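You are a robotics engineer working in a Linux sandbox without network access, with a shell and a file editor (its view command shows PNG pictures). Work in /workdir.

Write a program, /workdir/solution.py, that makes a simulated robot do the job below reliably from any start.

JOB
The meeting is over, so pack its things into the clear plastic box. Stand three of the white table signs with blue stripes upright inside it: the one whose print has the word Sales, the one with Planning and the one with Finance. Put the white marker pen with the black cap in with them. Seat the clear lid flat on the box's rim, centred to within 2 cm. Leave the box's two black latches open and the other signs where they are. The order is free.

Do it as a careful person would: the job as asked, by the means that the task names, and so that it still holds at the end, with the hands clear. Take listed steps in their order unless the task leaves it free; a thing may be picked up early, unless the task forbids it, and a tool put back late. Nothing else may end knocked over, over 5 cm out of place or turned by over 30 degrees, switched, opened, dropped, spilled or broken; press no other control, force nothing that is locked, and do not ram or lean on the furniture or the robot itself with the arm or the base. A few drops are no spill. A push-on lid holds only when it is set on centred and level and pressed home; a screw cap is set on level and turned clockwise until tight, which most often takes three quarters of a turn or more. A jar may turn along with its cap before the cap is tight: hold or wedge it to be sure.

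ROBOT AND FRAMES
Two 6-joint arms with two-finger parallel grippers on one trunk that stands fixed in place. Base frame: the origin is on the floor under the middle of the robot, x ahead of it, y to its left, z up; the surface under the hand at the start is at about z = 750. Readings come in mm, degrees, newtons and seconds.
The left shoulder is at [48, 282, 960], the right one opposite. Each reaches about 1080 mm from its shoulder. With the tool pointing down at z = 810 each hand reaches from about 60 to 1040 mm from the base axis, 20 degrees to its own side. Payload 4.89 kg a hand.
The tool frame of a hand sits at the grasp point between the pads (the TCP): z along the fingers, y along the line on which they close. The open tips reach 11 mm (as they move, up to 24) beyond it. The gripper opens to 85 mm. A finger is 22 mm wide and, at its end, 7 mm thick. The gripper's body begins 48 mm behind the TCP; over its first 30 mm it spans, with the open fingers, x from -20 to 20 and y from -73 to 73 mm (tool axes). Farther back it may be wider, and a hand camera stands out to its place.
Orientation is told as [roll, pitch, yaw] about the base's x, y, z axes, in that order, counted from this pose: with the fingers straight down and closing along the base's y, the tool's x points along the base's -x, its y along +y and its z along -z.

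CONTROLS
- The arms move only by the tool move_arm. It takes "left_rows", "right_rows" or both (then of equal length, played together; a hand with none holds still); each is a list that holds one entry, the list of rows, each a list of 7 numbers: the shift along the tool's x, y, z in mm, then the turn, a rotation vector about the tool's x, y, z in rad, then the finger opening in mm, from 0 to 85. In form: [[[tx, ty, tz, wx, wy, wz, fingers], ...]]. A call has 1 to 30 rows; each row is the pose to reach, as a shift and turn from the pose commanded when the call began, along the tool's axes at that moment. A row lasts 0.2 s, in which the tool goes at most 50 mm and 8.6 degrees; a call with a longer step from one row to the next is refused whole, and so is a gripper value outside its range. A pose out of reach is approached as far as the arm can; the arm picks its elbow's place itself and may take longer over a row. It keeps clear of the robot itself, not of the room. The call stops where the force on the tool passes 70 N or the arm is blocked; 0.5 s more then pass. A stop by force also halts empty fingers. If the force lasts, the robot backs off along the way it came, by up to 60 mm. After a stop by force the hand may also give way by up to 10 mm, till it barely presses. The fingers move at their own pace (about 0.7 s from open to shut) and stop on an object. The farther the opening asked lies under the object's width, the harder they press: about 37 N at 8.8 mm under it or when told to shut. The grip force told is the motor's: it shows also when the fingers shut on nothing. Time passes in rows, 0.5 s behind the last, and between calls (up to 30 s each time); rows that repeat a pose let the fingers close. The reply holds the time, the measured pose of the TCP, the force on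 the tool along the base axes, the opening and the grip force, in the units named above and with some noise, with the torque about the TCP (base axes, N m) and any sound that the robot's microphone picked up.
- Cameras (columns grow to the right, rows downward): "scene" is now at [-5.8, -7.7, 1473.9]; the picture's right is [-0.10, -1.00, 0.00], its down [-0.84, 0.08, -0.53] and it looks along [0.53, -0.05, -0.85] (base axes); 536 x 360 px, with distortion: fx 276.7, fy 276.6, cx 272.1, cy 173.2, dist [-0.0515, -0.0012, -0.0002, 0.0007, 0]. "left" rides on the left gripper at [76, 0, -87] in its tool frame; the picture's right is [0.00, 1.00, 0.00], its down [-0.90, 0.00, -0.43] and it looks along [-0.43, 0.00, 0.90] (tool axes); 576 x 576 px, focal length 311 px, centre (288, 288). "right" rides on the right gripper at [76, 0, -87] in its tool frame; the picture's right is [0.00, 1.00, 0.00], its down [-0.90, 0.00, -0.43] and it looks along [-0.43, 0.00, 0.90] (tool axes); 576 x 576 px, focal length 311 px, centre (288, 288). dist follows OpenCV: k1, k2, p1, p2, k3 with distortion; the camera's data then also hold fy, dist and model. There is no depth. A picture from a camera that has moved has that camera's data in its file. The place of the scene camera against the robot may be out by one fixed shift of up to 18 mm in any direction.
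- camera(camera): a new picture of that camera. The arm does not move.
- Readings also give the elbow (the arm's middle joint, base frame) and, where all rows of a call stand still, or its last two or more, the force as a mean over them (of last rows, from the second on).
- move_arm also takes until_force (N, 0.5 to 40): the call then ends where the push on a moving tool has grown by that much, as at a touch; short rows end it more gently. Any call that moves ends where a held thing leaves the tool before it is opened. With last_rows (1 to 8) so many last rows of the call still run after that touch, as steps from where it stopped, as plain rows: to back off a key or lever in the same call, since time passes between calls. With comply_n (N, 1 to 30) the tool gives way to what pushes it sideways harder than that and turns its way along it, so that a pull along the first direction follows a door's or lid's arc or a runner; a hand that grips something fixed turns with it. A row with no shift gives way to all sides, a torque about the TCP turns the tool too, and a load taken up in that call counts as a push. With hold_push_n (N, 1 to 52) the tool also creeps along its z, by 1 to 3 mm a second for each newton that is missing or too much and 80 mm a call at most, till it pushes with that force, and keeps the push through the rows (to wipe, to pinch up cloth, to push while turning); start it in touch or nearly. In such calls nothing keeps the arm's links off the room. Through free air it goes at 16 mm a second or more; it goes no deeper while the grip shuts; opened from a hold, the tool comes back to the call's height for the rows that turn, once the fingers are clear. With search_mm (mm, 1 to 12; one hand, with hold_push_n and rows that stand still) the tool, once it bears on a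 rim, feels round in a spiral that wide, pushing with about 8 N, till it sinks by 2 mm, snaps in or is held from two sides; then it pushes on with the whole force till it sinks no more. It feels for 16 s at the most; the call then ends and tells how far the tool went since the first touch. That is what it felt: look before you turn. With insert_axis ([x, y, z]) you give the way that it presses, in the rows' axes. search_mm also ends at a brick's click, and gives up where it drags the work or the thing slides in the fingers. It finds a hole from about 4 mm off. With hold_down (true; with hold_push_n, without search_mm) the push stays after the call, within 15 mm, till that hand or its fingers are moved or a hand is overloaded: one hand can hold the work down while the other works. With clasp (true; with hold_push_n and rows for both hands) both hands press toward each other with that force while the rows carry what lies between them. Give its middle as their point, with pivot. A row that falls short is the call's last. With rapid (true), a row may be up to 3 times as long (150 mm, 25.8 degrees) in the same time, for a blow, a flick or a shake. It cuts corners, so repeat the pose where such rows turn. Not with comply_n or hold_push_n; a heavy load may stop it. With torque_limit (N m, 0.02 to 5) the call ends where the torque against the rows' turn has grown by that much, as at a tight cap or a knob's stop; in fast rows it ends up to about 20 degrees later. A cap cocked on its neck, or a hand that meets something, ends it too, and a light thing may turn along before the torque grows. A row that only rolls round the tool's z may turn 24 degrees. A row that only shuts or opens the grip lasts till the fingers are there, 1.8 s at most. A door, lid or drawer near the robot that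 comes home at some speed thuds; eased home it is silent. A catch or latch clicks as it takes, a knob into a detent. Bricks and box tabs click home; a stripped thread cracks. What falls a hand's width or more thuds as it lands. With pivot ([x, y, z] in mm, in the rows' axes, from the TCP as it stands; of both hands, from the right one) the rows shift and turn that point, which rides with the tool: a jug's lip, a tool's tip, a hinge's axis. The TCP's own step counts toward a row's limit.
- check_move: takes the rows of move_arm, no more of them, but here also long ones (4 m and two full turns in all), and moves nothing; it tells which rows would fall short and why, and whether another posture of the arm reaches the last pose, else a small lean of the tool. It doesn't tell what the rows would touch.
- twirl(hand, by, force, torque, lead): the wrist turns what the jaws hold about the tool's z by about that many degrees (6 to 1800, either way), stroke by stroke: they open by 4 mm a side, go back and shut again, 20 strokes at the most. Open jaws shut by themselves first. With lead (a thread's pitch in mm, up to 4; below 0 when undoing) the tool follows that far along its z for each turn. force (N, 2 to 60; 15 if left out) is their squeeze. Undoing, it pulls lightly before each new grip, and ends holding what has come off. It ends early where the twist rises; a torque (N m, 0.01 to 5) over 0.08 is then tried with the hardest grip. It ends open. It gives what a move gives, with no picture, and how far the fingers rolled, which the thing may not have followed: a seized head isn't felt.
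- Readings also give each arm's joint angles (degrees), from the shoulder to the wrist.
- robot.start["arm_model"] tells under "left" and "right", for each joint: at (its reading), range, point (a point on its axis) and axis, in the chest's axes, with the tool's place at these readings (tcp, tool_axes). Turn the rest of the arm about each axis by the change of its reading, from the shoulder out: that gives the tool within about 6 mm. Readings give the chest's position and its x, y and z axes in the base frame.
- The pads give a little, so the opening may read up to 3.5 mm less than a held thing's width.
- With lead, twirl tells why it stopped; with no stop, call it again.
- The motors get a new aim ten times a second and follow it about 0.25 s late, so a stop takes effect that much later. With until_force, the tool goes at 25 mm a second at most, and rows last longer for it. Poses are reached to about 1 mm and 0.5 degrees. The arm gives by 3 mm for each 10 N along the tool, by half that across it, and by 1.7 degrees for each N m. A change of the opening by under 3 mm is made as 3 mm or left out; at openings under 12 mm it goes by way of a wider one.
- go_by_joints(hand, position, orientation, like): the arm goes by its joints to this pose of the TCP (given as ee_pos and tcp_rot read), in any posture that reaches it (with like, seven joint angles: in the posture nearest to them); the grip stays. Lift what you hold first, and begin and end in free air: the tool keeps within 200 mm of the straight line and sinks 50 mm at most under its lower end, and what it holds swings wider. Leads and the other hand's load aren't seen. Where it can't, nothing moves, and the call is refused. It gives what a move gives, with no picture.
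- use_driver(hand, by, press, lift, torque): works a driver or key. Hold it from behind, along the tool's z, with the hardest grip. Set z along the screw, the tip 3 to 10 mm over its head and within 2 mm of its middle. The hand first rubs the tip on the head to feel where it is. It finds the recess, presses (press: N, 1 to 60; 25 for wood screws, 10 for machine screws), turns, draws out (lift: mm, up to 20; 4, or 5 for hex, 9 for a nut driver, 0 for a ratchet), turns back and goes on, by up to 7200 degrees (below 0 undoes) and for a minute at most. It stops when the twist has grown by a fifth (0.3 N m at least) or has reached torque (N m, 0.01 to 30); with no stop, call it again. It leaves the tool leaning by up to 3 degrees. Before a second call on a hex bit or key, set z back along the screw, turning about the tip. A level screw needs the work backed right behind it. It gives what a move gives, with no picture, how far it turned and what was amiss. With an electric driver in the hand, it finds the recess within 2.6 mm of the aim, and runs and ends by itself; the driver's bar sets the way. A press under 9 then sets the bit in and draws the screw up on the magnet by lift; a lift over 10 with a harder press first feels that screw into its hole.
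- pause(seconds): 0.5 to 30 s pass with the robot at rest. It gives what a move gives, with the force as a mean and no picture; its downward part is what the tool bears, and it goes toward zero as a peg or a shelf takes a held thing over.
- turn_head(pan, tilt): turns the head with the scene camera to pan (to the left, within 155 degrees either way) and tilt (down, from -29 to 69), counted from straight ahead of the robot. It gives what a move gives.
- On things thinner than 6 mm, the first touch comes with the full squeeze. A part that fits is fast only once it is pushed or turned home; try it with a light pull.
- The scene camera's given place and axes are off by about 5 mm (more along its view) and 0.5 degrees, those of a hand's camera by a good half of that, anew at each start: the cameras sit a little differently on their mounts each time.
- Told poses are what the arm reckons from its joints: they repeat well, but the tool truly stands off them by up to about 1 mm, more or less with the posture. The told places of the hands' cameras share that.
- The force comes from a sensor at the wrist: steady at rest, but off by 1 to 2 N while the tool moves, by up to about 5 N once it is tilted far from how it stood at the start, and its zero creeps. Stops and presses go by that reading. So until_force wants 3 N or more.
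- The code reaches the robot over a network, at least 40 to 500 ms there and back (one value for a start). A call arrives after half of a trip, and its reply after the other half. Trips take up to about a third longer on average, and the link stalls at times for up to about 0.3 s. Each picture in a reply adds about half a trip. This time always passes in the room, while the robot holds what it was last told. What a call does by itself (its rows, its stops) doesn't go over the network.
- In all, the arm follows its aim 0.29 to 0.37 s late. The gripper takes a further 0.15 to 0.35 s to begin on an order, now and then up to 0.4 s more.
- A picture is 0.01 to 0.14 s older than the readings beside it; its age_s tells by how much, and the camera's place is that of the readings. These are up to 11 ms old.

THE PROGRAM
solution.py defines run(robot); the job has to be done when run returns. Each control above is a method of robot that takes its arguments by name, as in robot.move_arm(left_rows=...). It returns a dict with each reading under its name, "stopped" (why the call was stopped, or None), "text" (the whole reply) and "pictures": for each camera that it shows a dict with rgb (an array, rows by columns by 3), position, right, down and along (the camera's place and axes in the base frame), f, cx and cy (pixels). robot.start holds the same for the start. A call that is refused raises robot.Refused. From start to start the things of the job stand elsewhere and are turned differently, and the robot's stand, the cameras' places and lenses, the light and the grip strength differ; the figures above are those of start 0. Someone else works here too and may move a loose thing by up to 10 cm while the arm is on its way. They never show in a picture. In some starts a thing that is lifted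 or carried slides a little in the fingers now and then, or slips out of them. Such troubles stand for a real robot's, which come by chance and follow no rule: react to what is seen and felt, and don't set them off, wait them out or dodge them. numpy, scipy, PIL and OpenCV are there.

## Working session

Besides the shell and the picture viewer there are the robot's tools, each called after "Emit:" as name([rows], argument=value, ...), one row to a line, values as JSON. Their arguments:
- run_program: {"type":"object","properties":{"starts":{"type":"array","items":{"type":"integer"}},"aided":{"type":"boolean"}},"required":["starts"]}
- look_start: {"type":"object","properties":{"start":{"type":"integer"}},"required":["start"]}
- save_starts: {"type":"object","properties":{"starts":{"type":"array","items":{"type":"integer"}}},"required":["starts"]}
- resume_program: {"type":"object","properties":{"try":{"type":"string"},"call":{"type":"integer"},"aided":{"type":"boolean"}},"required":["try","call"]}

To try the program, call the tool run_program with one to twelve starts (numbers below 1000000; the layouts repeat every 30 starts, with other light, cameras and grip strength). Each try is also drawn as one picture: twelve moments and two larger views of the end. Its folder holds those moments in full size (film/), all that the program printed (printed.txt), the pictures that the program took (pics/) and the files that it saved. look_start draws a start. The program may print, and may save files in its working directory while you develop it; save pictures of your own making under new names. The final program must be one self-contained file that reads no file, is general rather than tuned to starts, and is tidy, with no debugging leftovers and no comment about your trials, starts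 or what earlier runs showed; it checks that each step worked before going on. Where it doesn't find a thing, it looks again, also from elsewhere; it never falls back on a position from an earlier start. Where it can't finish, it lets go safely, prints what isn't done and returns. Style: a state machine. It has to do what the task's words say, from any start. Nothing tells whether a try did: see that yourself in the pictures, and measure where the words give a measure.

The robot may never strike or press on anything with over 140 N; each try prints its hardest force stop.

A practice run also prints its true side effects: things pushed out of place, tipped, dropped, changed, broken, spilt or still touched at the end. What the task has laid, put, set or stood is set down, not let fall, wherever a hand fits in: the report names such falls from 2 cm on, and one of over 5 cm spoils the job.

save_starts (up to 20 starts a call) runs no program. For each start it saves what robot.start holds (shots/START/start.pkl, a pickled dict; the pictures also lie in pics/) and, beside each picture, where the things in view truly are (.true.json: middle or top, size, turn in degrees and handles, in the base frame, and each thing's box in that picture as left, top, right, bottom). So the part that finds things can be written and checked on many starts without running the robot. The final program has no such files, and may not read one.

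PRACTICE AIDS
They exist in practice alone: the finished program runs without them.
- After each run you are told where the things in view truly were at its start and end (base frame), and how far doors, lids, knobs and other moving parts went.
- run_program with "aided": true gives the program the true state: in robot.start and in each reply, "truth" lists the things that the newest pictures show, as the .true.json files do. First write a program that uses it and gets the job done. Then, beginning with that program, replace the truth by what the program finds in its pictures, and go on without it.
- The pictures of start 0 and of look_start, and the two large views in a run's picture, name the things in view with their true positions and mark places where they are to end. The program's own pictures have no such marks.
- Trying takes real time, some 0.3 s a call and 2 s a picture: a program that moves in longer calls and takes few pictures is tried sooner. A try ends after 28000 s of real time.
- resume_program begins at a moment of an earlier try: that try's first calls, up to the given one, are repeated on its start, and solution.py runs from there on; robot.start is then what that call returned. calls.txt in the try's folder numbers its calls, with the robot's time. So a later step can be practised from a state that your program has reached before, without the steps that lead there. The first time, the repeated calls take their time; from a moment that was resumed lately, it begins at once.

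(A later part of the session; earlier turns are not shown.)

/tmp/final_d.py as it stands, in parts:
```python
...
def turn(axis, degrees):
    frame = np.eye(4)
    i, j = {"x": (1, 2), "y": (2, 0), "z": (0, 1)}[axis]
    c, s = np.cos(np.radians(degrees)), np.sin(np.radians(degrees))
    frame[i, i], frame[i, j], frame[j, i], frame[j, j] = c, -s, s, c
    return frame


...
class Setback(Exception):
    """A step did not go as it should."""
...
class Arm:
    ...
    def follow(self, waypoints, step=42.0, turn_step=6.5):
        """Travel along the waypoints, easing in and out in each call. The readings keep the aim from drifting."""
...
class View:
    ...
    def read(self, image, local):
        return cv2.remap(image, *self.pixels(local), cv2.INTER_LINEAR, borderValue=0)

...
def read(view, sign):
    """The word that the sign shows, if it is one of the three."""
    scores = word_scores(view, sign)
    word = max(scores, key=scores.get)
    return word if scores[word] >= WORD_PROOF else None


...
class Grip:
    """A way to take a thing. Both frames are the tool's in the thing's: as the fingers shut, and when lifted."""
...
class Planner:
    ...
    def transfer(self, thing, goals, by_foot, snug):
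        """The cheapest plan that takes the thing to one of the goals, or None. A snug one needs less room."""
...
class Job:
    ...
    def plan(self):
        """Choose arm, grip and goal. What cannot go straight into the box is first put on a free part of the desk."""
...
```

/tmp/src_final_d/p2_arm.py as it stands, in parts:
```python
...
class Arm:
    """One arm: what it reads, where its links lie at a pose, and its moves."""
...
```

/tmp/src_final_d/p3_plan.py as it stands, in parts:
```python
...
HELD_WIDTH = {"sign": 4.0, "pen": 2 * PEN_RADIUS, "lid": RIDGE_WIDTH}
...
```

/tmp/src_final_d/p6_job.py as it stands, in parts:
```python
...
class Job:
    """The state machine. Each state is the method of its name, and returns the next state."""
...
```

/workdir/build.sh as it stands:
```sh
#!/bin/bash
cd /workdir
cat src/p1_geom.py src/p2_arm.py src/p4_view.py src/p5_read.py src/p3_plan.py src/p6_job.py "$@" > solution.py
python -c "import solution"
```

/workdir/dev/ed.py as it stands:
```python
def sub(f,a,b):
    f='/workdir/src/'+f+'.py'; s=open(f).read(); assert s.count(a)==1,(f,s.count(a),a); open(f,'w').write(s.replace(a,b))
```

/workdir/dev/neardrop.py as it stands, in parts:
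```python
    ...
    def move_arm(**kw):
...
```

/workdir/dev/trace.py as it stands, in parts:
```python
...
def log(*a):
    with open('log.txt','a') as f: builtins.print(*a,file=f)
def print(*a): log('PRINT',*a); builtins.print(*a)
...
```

View /tmp/m68.png

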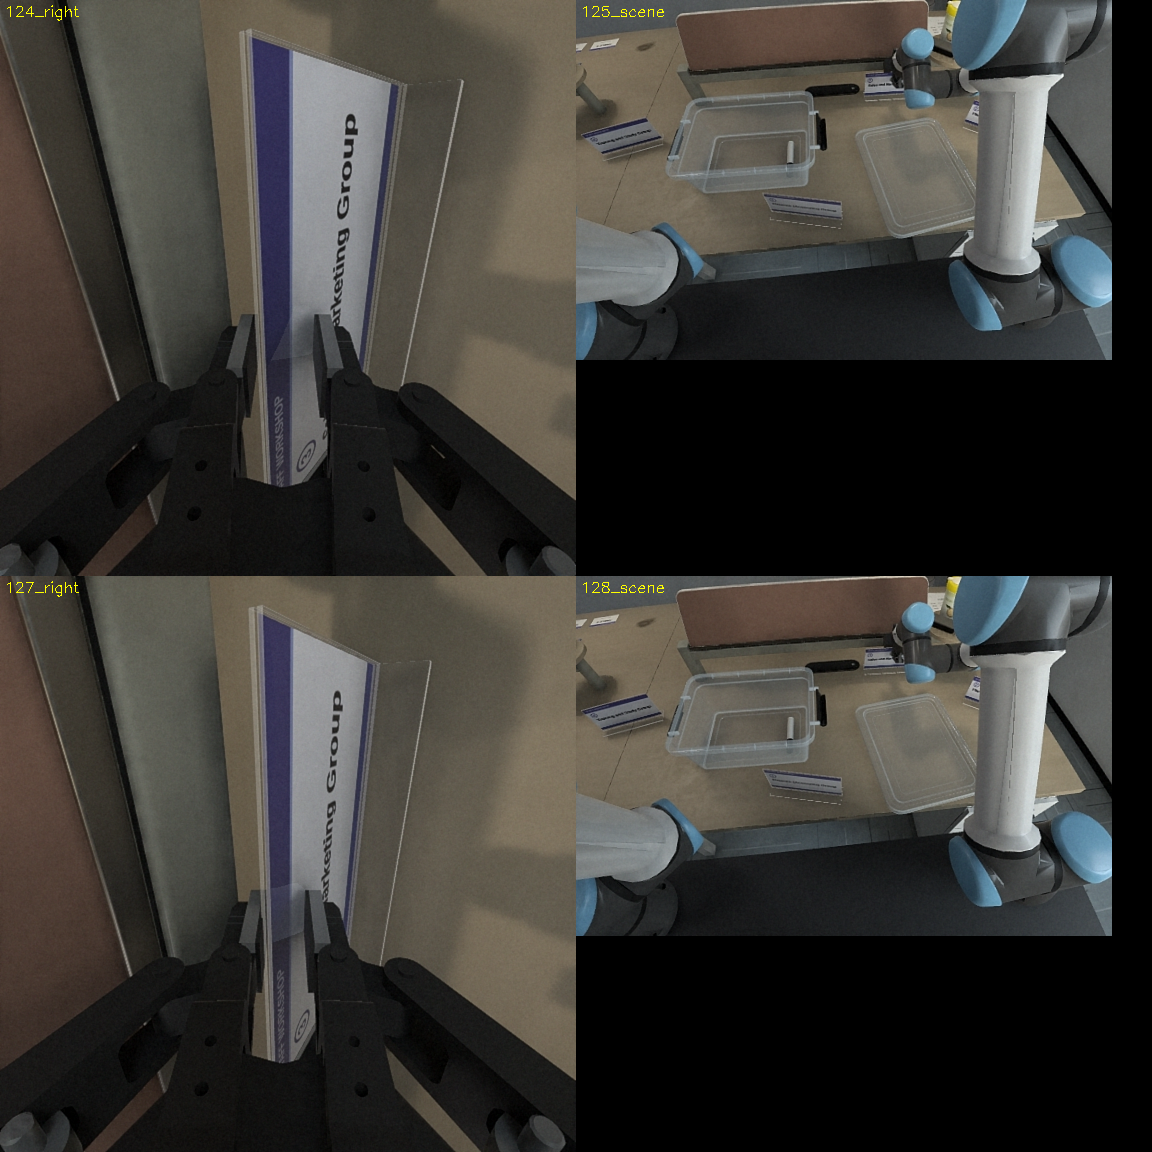

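```bash
cd /workdir && cat > solution.py <<'EOF'
import numpy as np
def show(r):
    print({k:r[k] for k in ('right_ee_pos','right_tcp_rot','right_gripper_width','right_ft_force','right_gripper_force') if k in r},[(t['centre'],t['tilt'],t['yaw']) for t in r.get('truth',[]) if t['name']=='table sign' and t['centre'][0]>760])
def run(robot):
    show(robot.start)
    show(robot.camera(camera='right'))
    show(robot.move_arm(right_rows=[[[0,0,0,0,0,0,24]]*2]))
    show(robot.camera(camera='right'))
    for k in range(4):
        show(robot.move_arm(right_rows=[[[0,0,-6,0,0,0,24],[0,0,-12,0,0,0,24]]]))
        show(robot.camera(camera='right'))
EOF
```

```text
(no output)
```

Emit:
resume_program(try="066_start171", call=99, aided=true)

```text
start 171: the program ran to its end; ended at 247 s after 11 calls; force stops 0; side effects: none; picture: runs/069_start171/film.png
truly, at the start (base frame, mm): table sign middle [806.0, -266.0, 804.0], turned 89.0 degrees; storage box top [549.0, 214.0, 754.0], turned -91.0 degrees; table sign middle [581.0, -584.0, 804.0], turned -124.0 degrees; table sign middle [334.0, 64.0, 804.0], turned 77.0 degrees; marker pen middle [508.0, 480.0, 759.0], turned -90.0 degrees; clear box lid middle [453.0, -279.0, 758.0], turned 8.0 degrees; rim of the clear storage box top [549.0, 214.0, 881.0], turned -91.0 degrees; clear storage box middle [549.0, 214.0, 822.0], turned -91.0 degrees; right latch of the clear box middle [545.0, 6.0, 860.0], turned to 158.0 degrees (shut 0.0, open 158.0); left latch of the clear box middle [553.0, 422.0, 860.0], turned to 158.0 degrees (shut 0.0, open 158.0)
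truly, at the end (base frame, mm): table sign middle [844.0, -267.0, 809.0], turned 90.0 degrees; storage box top [549.0, 214.0, 754.0], turned -91.0 degrees; table sign middle [581.0, -584.0, 804.0], turned -124.0 degrees; table sign middle [334.0, 64.0, 804.0], turned 77.0 degrees; marker pen middle [541.0, 109.0, 763.0], turned -91.0 degrees; clear box lid middle [453.0, -279.0, 758.0], turned 8.0 degrees; rim of the clear storage box top [549.0, 214.0, 881.0], turned -91.0 degrees; power bank middle [846.0, -441.0, 917.0], turned -133.0 degrees; earbud case middle [795.0, -512.0, 916.0], turned -70.0 degrees; earbud case lid middle [795.0, -512.0, 937.0], turned to -0.0 degrees (shut 0.0, open 100.0); wipes canister middle [905.0, -492.0, 963.0], turned -123.0 degrees; right cable flap middle [858.0, -52.0, 752.0], turned to -0.0 degrees (shut 0.0, open 100.0); yellow canister lid middle [905.0, -492.0, 1020.0], turned -123.0 degrees; canister flap middle [906.0, -491.0, 1032.0], turned to -0.0 degrees (shut 0.0, open 130.0); right latch of the clear box middle [545.0, 6.0, 860.0], turned to 158.0 degrees (shut 0.0, open 158.0); left latch of the clear box middle [553.0, 422.0, 860.0], turned to 158.0 degrees (shut 0.0, open 158.0)
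truly, parts that move: right latch of the clear box turns from 0 (shut) to 158 (open) degrees: 158 at the start, 158 to 158 on the way, 158 at the end; left latch of the clear box turns from 0 (shut) to 158 (open) degrees: 158 at the start, 158 to 158 on the way, 158 at the end; right cable flap turns from 0 (shut) to 100 (open) degrees: -0 at the start, -0 to -0 on the way, -0 at the end; earbud case lid turns from 0 (shut) to 100 (open) degrees: -0 at the start, -0 to -0 on the way, -0 at the end; canister flap turns from 0 (shut) to 130 (open) degrees: -0 at the start, -0 to -0 on the way, -0 at the end
{'right_ee_pos': [797.0, -266.4, 857.5], 'right_tcp_rot': [-38.0, -0.1, 89.3], 'right_gripper_width': 15.9, 'right_ft_force': [-0.4, -0.6, 6.2], 'right_gripper_force': 21.9} [([810.0, -266.0, 806.0], 6, 89.0)]
{} [([810.0, -266.0, 806.0], 6, 89.0)]
{'right_ee_pos': [797.0, -266.4, 857.1], 'right_tcp_rot': [-37.9, -0.1, 89.3], 'right_gripper_width': 24.0, 'right_ft_force': [1.3, -0.2, -0.6], 'right_gripper_force': 0.0} [([838.0, -267.0, 809.0], 30, 89.0)]
{} [([838.0, -267.0, 809.0], 30, 89.0)]
{'right_ee_pos': [789.7, -266.4, 863.0], 'right_tcp_rot': [-37.9, -0.1, 89.2], 'right_gripper_width': 24.0, 'right_ft_force': [1.8, -0.4, -0.9], 'right_gripper_force': 0.1} [([837.0, -267.0, 809.0], 31, 89.0)]
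{} [([837.0, -267.0, 809.0], 31, 89.0)]
{'right_ee_pos': [782.5, -266.5, 872.4], 'right_tcp_rot': [-37.9, -0.1, 89.2], 'right_gripper_width': 24.0, 'right_ft_force': [1.4, -0.5, -1.2], 'right_gripper_force': 0.0} [([844.0, -267.0, 809.0], 25, 90.0)]
{} [([844.0, -267.0, 809.0], 25, 90.0)]
{'right_ee_pos': [775.1, -266.5, 881.9], 'right_tcp_rot': [-37.9, -0.1, 89.3], 'right_gripper_width': 24.0, 'right_ft_force': [1.7, -0.8, -0.9], 'right_gripper_force': 0.1} [([844.0, -267.0, 809.0], 25, 90.0)]
{} [([844.0, -267.0, 809.0], 25, 90.0)]
{'right_ee_pos': [767.9, -265.9, 891.4], 'right_tcp_rot': [-37.9, -0.1, 89.2], 'right_gripper_width': 24.0, 'right_ft_force': [1.5, -0.3, -0.4], 'right_gripper_force': 0.1} [([844.0, -267.0, 809.0], 25, 90.0)]
{} [([844.0, -267.0, 809.0], 25, 90.0)]
```

```bash
cd /workdir && cat > /tmp/e171.py <<'EOF'
from ed import sub
sub('p3_plan','''    by_foot: bool = False
    slack: float = 8.0  # how far short of its depth the hand may be stopped by a touch
    sag: float = 0.0    # extra carrying height, since a thing held off its middle may swing down in the pads
''','''    by_foot: bool = False
    slack: float = 8.0   # how far short of its depth the hand may be stopped by a touch
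    sag: float = 0.0     # extra carrying height, since a thing held off its middle may swing down in the pads
    cocked: float = 0.0  # extra opening until the lift, since the desk may keep a sign from lining up with the pads
''')
sub('p3_plan','''            yield Grip(cost + abs(roll) / 2.2, 34.0, edge @ turn("x", roll) @ pads, edge @ pads, sag=abs(along) / 3)
''','''            yield Grip(cost + abs(roll) / 2.2, 34.0, edge @ turn("x", roll) @ pads, edge @ pads,
                       sag=abs(along) / 3, cocked=0.4 * abs(roll))
''')
sub('p3_plan','''            yield Grip(cost + max(roll / 2.2, -roll), 30.0, reach, edge @ pads, by_foot=True, sag=abs(along) / 3)
''','''            yield Grip(cost + max(roll / 2.2, -roll), 30.0, reach, edge @ pads, by_foot=True,
                       sag=abs(along) / 3, cocked=0.2 * abs(roll))
''')
sub('p6_job','''        if not -2.5 < arm.width - HELD_WIDTH[thing.kind] < (6 if plan.grip.by_foot else 3):
''','''        widest = HELD_WIDTH[thing.kind] + (6 if plan.grip.by_foot else 3)
        if not HELD_WIDTH[thing.kind] - 2.5 < arm.width < widest + plan.grip.cocked:
''')
sub('p6_job','''        arm.follow(plan.exit, 20, 4)
        self.way_out = []
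''','''        arm.follow(plan.exit, 20, 4)
        self.way_out = []
        if arm.width > widest + 2:
            raise Setback(f"the {thing.name} sits askew in the fingers")
''')
EOF
./py /tmp/e171.py && cat > dev/width.py <<'EOF'

_take=Job.take
_grip=Arm.grip
def grip(self,o):
    _grip(self,o)
    if o==0: log('    shut width',self.width,'F',self.link.last[self.name+'_ft_force'])
Arm.grip=grip
def take(self):
    r=_take(self); log('    lifted width',self.arm.width,'cocked',self.transfer.grip.cocked); return r
Job.take=take
EOF
./build.sh dev/trace.py dev/width.py && python -c "import ast;ast.parse(open('solution.py').read())" && echo ok
```

```text
ok
```

Emit:
run_program(starts=[171,21,141], aided=true)

```text
start 171: the program ran to its end; ended at 725 s after 300 calls; force stops 0; side effects: none; picture: runs/070_start171/film.png
truly, at the start (base frame, mm): table sign middle [806.0, -266.0, 804.0], turned 89.0 degrees; storage box top [549.0, 214.0, 754.0], turned -91.0 degrees; table sign middle [581.0, -584.0, 804.0], turned -124.0 degrees; table sign middle [334.0, 64.0, 804.0], turned 77.0 degrees; marker pen middle [508.0, 480.0, 759.0], turned -90.0 degrees; clear box lid middle [453.0, -279.0, 758.0], turned 8.0 degrees; rim of the clear storage box top [549.0, 214.0, 881.0], turned -91.0 degrees; clear storage box middle [549.0, 214.0, 822.0], turned -91.0 degrees; right latch of the clear box middle [545.0, 6.0, 860.0], turned to 158.0 degrees (shut 0.0, open 158.0); left latch of the clear box middle [553.0, 422.0, 860.0], turned to 158.0 degrees (shut 0.0, open 158.0)
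truly, at the end (base frame, mm): table sign middle [543.0, 250.0, 808.0], turned 89.0 degrees; storage box top [541.0, 215.0, 754.0], turned -91.0 degrees; table sign middle [479.0, 252.0, 808.0], turned -92.0 degrees; table sign middle [608.0, 249.0, 808.0], turned 89.0 degrees; marker pen middle [531.0, 124.0, 764.0], turned -91.0 degrees; clear box lid middle [544.0, 216.0, 889.0], turned -91.0 degrees; rim of the clear storage box top [541.0, 215.0, 881.0], turned -91.0 degrees; left latch of the clear box middle [546.0, 423.0, 860.0], turned to 158.0 degrees (shut 0.0, open 158.0); table sign middle [650.0, 650.0, 804.0], turned -76.0 degrees; earbud case lid middle [795.0, -512.0, 937.0], turned to -0.0 degrees (shut 0.0, open 100.0)
truly, parts that move: right latch of the clear box turns from 0 (shut) to 158 (open) degrees: 158 at the start, 158 to 158 on the way, 158 at the end; left latch of the clear box turns from 0 (shut) to 158 (open) degrees: 158 at the start, 158 to 158 on the way, 158 at the end; earbud case lid turns from 0 (shut) to 100 (open) degrees: -0 at the start, -0 to -0 on the way, -0 at the end; canister flap turns from 0 (shut) to 130 (open) degrees: -0 at the start, -0 to -0 on the way, -0 at the end; right cable flap turns from 0 (shut) to 100 (open) degrees: -0 at the start, -0 to -0 on the way, -0 at the end; right pedestal top drawer slides from 0 (shut) to 360 (open) mm: 0 at the start, 0 to 0 on the way, 0 at the end
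Setback in CARRY: the lid slipped out of the fingers
Setback in TAKE: the fingers did not close on the lid
Setback in TAKE: the fingers did not close on the lid
All is packed and the lid is seated.

start 21: the program ran to its end; ended at 483 s after 251 calls; force stops 0; side effects: none; picture: runs/070_start21/film.png
truly, at the start (base frame, mm): table sign middle [806.0, -266.0, 804.0], turned 89.0 degrees; storage box top [549.0, 214.0, 754.0], turned -91.0 degrees; table sign middle [581.0, -584.0, 804.0], turned -124.0 degrees; table sign middle [334.0, 64.0, 804.0], turned 77.0 degrees; marker pen middle [508.0, 480.0, 759.0], turned -90.0 degrees; clear box lid middle [453.0, -279.0, 758.0], turned 8.0 degrees; rim of the clear storage box top [549.0, 214.0, 881.0], turned -91.0 degrees; clear storage box middle [549.0, 214.0, 822.0], turned -91.0 degrees; right latch of the clear box middle [545.0, 6.0, 860.0], turned to 158.0 degrees (shut 0.0, open 158.0); left latch of the clear box middle [553.0, 422.0, 860.0], turned to 158.0 degrees (shut 0.0, open 158.0)
truly, at the end (base frame, mm): table sign middle [542.0, 180.0, 808.0], turned 89.0 degrees; storage box top [542.0, 215.0, 754.0], turned -91.0 degrees; table sign middle [607.0, 177.0, 808.0], turned -91.0 degrees; table sign middle [477.0, 183.0, 808.0], turned 89.0 degrees; marker pen middle [554.0, 326.0, 764.0], turned -92.0 degrees; clear box lid middle [543.0, 215.0, 889.0], turned 89.0 degrees; rim of the clear storage box top [542.0, 215.0, 881.0], turned -91.0 degrees; left latch of the clear box middle [546.0, 423.0, 860.0], turned to 158.0 degrees (shut 0.0, open 158.0); earbud case lid middle [795.0, -512.0, 937.0], turned to -0.0 degrees (shut 0.0, open 100.0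)
truly, parts that move: right latch of the clear box turns from 0 (shut) to 158 (open) degrees: 158 at the start, 158 to 158 on the way, 158 at the end; left latch of the clear box turns from 0 (shut) to 158 (open) degrees: 158 at the start, 158 to 158 on the way, 158 at the end; earbud case lid turns from 0 (shut) to 100 (open) degrees: -0 at the start, -0 to -0 on the way, -0 at the end; canister flap turns from 0 (shut) to 130 (open) degrees: -0 at the start, -0 to -0 on the way, -0 at the end; right cable flap turns from 0 (shut) to 100 (open) degrees: -0 at the start, -0 to -0 on the way, -0 at the end; right pedestal top drawer slides from 0 (shut) to 360 (open) mm: 0 at the start, 0 to 0 on the way, 0 at the end
Setback in TAKE: the pen slipped out of the fingers
All is packed and the lid is seated.

start 141: the program ran to its end; ended at 499 s after 219 calls; force stops 0; side effects: none; picture: runs/070_start141/film.png
truly, at the start (base frame, mm): table sign middle [806.0, -266.0, 804.0], turned 89.0 degrees; storage box top [549.0, 214.0, 754.0], turned -91.0 degrees; table sign middle [581.0, -584.0, 804.0], turned -124.0 degrees; table sign middle [334.0, 64.0, 804.0], turned 77.0 degrees; marker pen middle [508.0, 480.0, 759.0], turned -90.0 degrees; clear box lid middle [453.0, -279.0, 758.0], turned 8.0 degrees; rim of the clear storage box top [549.0, 214.0, 881.0], turned -91.0 degrees; clear storage box middle [549.0, 214.0, 822.0], turned -91.0 degrees; right latch of the clear box middle [545.0, 6.0, 860.0], turned to 158.0 degrees (shut 0.0, open 158.0); left latch of the clear box middle [553.0, 422.0, 860.0], turned to 158.0 degrees (shut 0.0, open 158.0); power bank middle [846.0, -441.0, 917.0], turned -133.0 degrees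; earbud case lid middle [795.0, -512.0, 937.0], turned to -0.0 degrees (shut 0.0, open 100.0); earbud case middle [795.0, -512.0, 916.0], turned -70.0 degrees; canister flap middle [906.0, -491.0, 1032.0], turned to -0.0 degrees (shut 0.0, open 130.0); yellow canister lid middle [905.0, -492.0, 1020.0], turned -123.0 degrees; bead charm middle [843.0, -509.0, 913.0], turned -98.0 degrees
truly, at the end (base frame, mm): table sign middle [539.0, 251.0, 808.0], turned 88.0 degrees; storage box top [540.0, 217.0, 754.0], turned -91.0 degrees; table sign middle [476.0, 254.0, 808.0], turned -92.0 degrees; table sign middle [605.0, 251.0, 808.0], turned 88.0 degrees; marker pen middle [527.0, 109.0, 764.0], turned -91.0 degrees; clear box lid middle [542.0, 217.0, 889.0], turned 89.0 degrees; rim of the clear storage box top [540.0, 217.0, 881.0], turned -91.0 degrees; left latch of the clear box middle [545.0, 425.0, 860.0], turned to 158.0 degrees (shut 0.0, open 158.0); table sign middle [650.0, 650.0, 804.0], turned -76.0 degrees
truly, parts that move: right latch of the clear box turns from 0 (shut) to 158 (open) degrees: 158 at the start, 158 to 158 on the way, 158 at the end; left latch of the clear box turns from 0 (shut) to 158 (open) degrees: 158 at the start, 158 to 158 on the way, 158 at the end; earbud case lid turns from 0 (shut) to 100 (open) degrees: -0 at the start, -0 to -0 on the way, -0 at the end; canister flap turns from 0 (shut) to 130 (open) degrees: -0 at the start, -0 to -0 on the way, -0 at the end; right cable flap turns from 0 (shut) to 100 (open) degrees: -0 at the start, -0 to -0 on the way, -0 at the end; right pedestal top drawer slides from 0 (shut) to 360 (open) mm: 0 at the start, 0 to 0 on the way, 0 at the end
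All is packed and the lid is seated.
```

```bash
cd /workdir && for s in 171 21 141; do echo == $s; grep -E "shut width|lifted width|PLAN Sales|PLAN" runs/070_start$s/log.txt | cut -c1-150 | head -24; done; echo; awk '/lid slipped/{f=1} f' runs/070_start171/log.txt | grep -v "sight #" | cut -c1-200 | head -50
```

```text
== 171
#58-58 t135 cpu1.2 PLAN pen ('left', [477.0, 486.0, 782.0, 14.0, 15.0, 183.0], '', 'box', '(528 105 754 h179 l0.0)', 2) ->APPROACH
    shut width 18.9 F [-0.8, 0.1, -0.8]
    lifted width 18.9 cocked 0.0
#88-88 t214 cpu1.1 PLAN Sales ('right', [801.0, -266.0, 850.0, -38.0, -0.0, 89.0], '', 'box', '(551 250 754 h89 l0.0)', 4) ->APPROACH
    shut width 15.9 F [-0.5, -0.4, 6.2]
    lifted width 4.1 cocked 15.200000000000001
#122-122 t297 cpu1.2 PLAN Planning ('right', [581.0, -583.0, 842.0, 0.0, -0.0, 56.0], '', 'box', '(487 251 754 h89 l0.0)', 2) ->APPROACH
    shut width 4.1 F [0.2, 0.3, 0.5]
    lifted width 4.1 cocked 0.0
#151-151 t371 cpu3.6 PLAN Finance ('left', [334.0, 64.0, 852.0, -10.0, -0.0, 76.0], '', 'box', '(614 248 754 h89 l0.0)', 5) ->APPROACH
    shut width 4.1 F [-1.0, -0.3, 5.0]
    lifted width 4.1 cocked 4.0
#185-185 t449 cpu0.2 PLAN lid ('right', [433.0, -138.0, 777.0, -16.0, -0.0, 8.0], '', 'box', '(550 214 881 h89 l0.0)', 2) ->APPROACH
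    shut width 29.2 F [0.4, 0.8, 0.0]
    lifted width 29.2 cocked 0.0
#221-221 t536 cpu0.2 PLAN lid ('right', [388.0, -47.0, 892.0, -5.0, -21.0, 60.0], '', 'box', '(551 214 881 h89 l0.0)', 2) ->APPROACH
    shut width 32.1 F [-2.5, -0.4, 5.5]
#240-240 t579 cpu0.1 PLAN lid ('right', [389.0, -48.0, 892.0, 5.0, 21.0, -120.0], '', 'box', '(550 215 881 h89 l0.0)', 2) ->APPROACH
    shut width 32.1 F [-2.7, -0.7, 6.5]
#261-261 t631 cpu0.3 PLAN lid ('right', [645.0, -166.0, 840.0, -27.0, 21.0, -119.0], '', 'box', '(550 214 881 h89 l0.0)', 2) ->APPROACH
    shut width 30.5 F [0.9, -1.6, 6.9]
    lifted width 30.0 cocked 0.0
== 21
#58-58 t114 cpu1.1 PLAN pen ('left', [476.0, 486.0, 782.0, 14.0, 15.0, 183.0], '', 'box', '(527 104 754 h179 l0.0)', 2) ->APPROACH
    shut width 19.2 F [-0.3, -0.6, -0.3]
#90-90 t166 cpu1.2 PLAN pen ('left', [455.0, 473.0, 778.0, 8.0, 0.0, 171.0], '', 'box', '(552 324 754 h179 l0.0)', 4) ->APPROACH
    shut width 18.7 F [0.0, -0.3, -0.5]
    lifted width 18.7 cocked 0.0
#122-122 t232 cpu1.1 PLAN Sales ('right', [800.0, -266.0, 850.0, -38.0, -0.0, 89.0], '', 'box', '(549 179 754 h89 l0.0)', 4) ->APPROACH
    shut width 4.1 F [-0.4, 0.3, 1.2]
    lifted width 4.1 cocked 15.200000000000001
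#153-153 t295 cpu1.3 PLAN Planning ('right', [581.0, -584.0, 842.0, 0.0, -0.0, 56.0], '', 'box', '(613 177 754 h89 l0.0)', 2) ->APPROACH
    shut width 4.1 F [0.6, 0.0, 0.6]
    lifted width 4.1 cocked 0.0
#182-182 t356 cpu3.0 PLAN Finance ('left', [333.0, 64.0, 852.0, -10.0, -0.0, 76.0], '', 'box', '(485 180 754 h89 l0.0)', 5) ->APPROACH
    shut width 4.1 F [-0.7, 0.1, 4.0]
    lifted width 4.1 cocked 4.0
#216-216 t426 cpu0.1 PLAN lid ('right', [433.0, -138.0, 777.0, -16.0, -0.0, 8.0], '', 'box', '(550 214 881 h89 l0.0)', 2) ->APPROACH
    shut width 29.3 F [2.0, 0.6, 1.8]
    lifted width 29.3 cocked 0.0
== 141
#58-58 t123 cpu1.5 PLAN pen ('left', [475.0, 487.0, 782.0, 14.0, 15.0, 183.0], '', 'box', '(526 106 754 h179 l0.0)', 2) ->APPROACH
    shut width 18.9 F [-0.8, 1.9, -0.3]
    lifted width 18.9 cocked 0.0
#88-88 t201 cpu1.1 PLAN Sales ('right', [800.0, -264.0, 850.0, -38.0, -0.0, 89.0], '', 'box', '(549 251 754 h89 l0.0)', 4) ->APPROACH
    shut width 15.7 F [-1.7, -1.3, 7.6]
    lifted width 3.8 cocked 15.200000000000001
#122-122 t282 cpu1.2 PLAN Planning ('right', [581.0, -584.0, 842.0, 0.0, -0.0, 56.0], '', 'box', '(485 252 754 h89 l0.0)', 2) ->APPROACH
    shut width 4.5 F [0.3, 0.1, 0.0]
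    lifted width 3.8 cocked 0.0
#151-151 t353 cpu2.4 PLAN Finance ('left', [332.0, 65.0, 852.0, -10.0, -0.0, 76.0], '', 'box', '(613 250 754 h89 l0.0)', 5) ->APPROACH
    shut width 3.8 F [-1.2, 1.2, 5.3]
    lifted width 3.8 cocked 4.0
#185-185 t430 cpu0.2 PLAN lid ('right', [432.0, -138.0, 777.0, -16.0, -0.0, 8.0], '', 'box', '(548 216 881 h89 l0.0)', 2) ->APPROACH
    shut width 29.0 F [0.1, -0.3, 1.2]
    lifted width 29.0 cocked 0.0

PRINT Setback in CARRY: the lid slipped out of the fingers
#196-199 t479 cpu0.0 RECOVER  
#199-213 t508 cpu13.8 SEARCH lid (514 -98 841 h60 l23.6) doubt=1 lost=0 done=0 err [0.9, -1.0, 0.3] yaw-0.1 truetilt 23 
#213-216 t524 cpu0.7 INSPECT box (551 214 750 h89 l0.0) doubt=0 lost=0 done=0 err [1.6, -0.2, -2.0] yaw-0.3 truetilt 0 
#216-221 t536 cpu2.5 INSPECT lid (513 -97 841 h60 l23.6) doubt=0 lost=0 done=0 err [0.5, -0.5, 0.3] yaw-0.2 truetilt 23 
#221-221 t536 cpu0.2 PLAN lid ('right', [388.0, -47.0, 892.0, -5.0, -21.0, 60.0], '', 'box', '(551 214 881 h89 l0.0)', 2) ->APPROACH
      #228 move_arm [388.4, -42.6, 885.1] w 42.9 F [0.9, -0.4, 0.9] stopped in row 18 (right hand): the force on the tool changed by as mu 
#221-228 t557 cpu1.5 APPROACH  ->TAKE
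    shut width 32.1 F [-2.5, -0.4, 5.5]
#228-230 t562 TAKE lid -> setback
PRINT Setback in TAKE: the fingers did not close on the lid
#230-232 t565 cpu0.0 RECOVER  
#232-237 t574 cpu0.7 INSPECT box (550 215 750 h89 l0.0) doubt=0 lost=0 done=0 err [1.2, 0.5, -2.0] yaw-0.2 truetilt 0 
#237-240 t579 cpu2.0 INSPECT lid (515 -97 841 h60 l23.6) doubt=0 lost=0 done=0 err [0.3, -0.6, 0.3] yaw+0.1 truetilt 23 
#240-240 t579 cpu0.1 PLAN lid ('right', [389.0, -48.0, 892.0, 5.0, 21.0, -120.0], '', 'box', '(550 215 881 h89 l0.0)', 2) ->APPROACH
      #249 move_arm [389.9, -44.5, 884.4] w 42.1 F [0.6, -0.7, 2.1] stopped in row 18 (right hand): the force on the tool changed by as mu 
#240-249 t608 cpu2.0 APPROACH  ->TAKE
    shut width 32.1 F [-2.7, -0.7, 6.5]
#249-251 t612 TAKE lid -> setback
PRINT Setback in TAKE: the fingers did not close on the lid
#251-253 t616 cpu0.0 RECOVER  
#253-258 t626 cpu0.8 INSPECT box (550 214 750 h89 l0.0) doubt=0 lost=0 done=0 err [0.8, 0.2, -2.0] yaw-0.1 truetilt 0 
#258-261 t631 cpu2.2 INSPECT lid (518 -96 841 h61 l23.6) doubt=0 lost=0 done=0 err [1.1, -0.5, 0.3] yaw-0.2 truetilt 23 
#261-261 t631 cpu0.3 PLAN lid ('right', [645.0, -166.0, 840.0, -27.0, 21.0, -119.0], '', 'box', '(550 214 881 h89 l0.0)', 2) ->APPROACH
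      #270 move_arm [645.2, -163.6, 834.3] w 41.6 F [0.0, -0.4, 0.2] stopped in row 17 (right hand): the force on the tool changed by as mu 
#261-270 t660 cpu1.8 APPROACH  ->TAKE
    shut width 30.5 F [0.9, -1.6, 6.9]
#270-272 t666 cpu0.0 TAKE  ->CARRY
    lifted width 30.0 cocked 0.0
#272-278 t681 cpu0.6 CARRY  ->SET_DOWN
      #288 move_arm [399.8, 218.3, 904.4] w 30.0 F [-0.2, 1.4, 0.1] stopped in row 6 (right hand): the force on the tool changed by as muc 
    hooked at [-7.8, 1.3, -3.9, -0.1, 0.0, -0.2]
#278-290 t706 cpu0.0 SET_DOWN  
#290-295 t717 cpu0.8 INSPECT box (542 215 750 h89 l0.0) doubt=0 lost=0 done=0 err [0.9, 0.5, -2.0] yaw-0.5 truetilt 0 
#295-298 t720 cpu0.8 INSPECT lid (545 216 881 h89 l0.0) doubt=0 lost=0 done=1 err [0.8, -0.4, -0.0] yaw-0.5 truetilt 0 
#298-300 t725 cpu0.0 FINISH  ->DONE
PRINT All is packed and the lid is seated.
```

```bash
cd /workdir && ./build.sh && md5sum solution.py && cp solution.py /tmp/final_e.py && rm -rf /tmp/src_final_e && cp -r src /tmp/src_final_e && awk 'length>120' solution.py | wc -l && grep -nE "open\(|truth|pickle|log\(" solution.py | head
```

```text
04696a1e4dcec72ea4e33d218ef95699  solution.py
0
658:        return CUES[name](*cv2.split(np.log(blurred(np.float32(self.rgb), 0.6) + 10)))
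```

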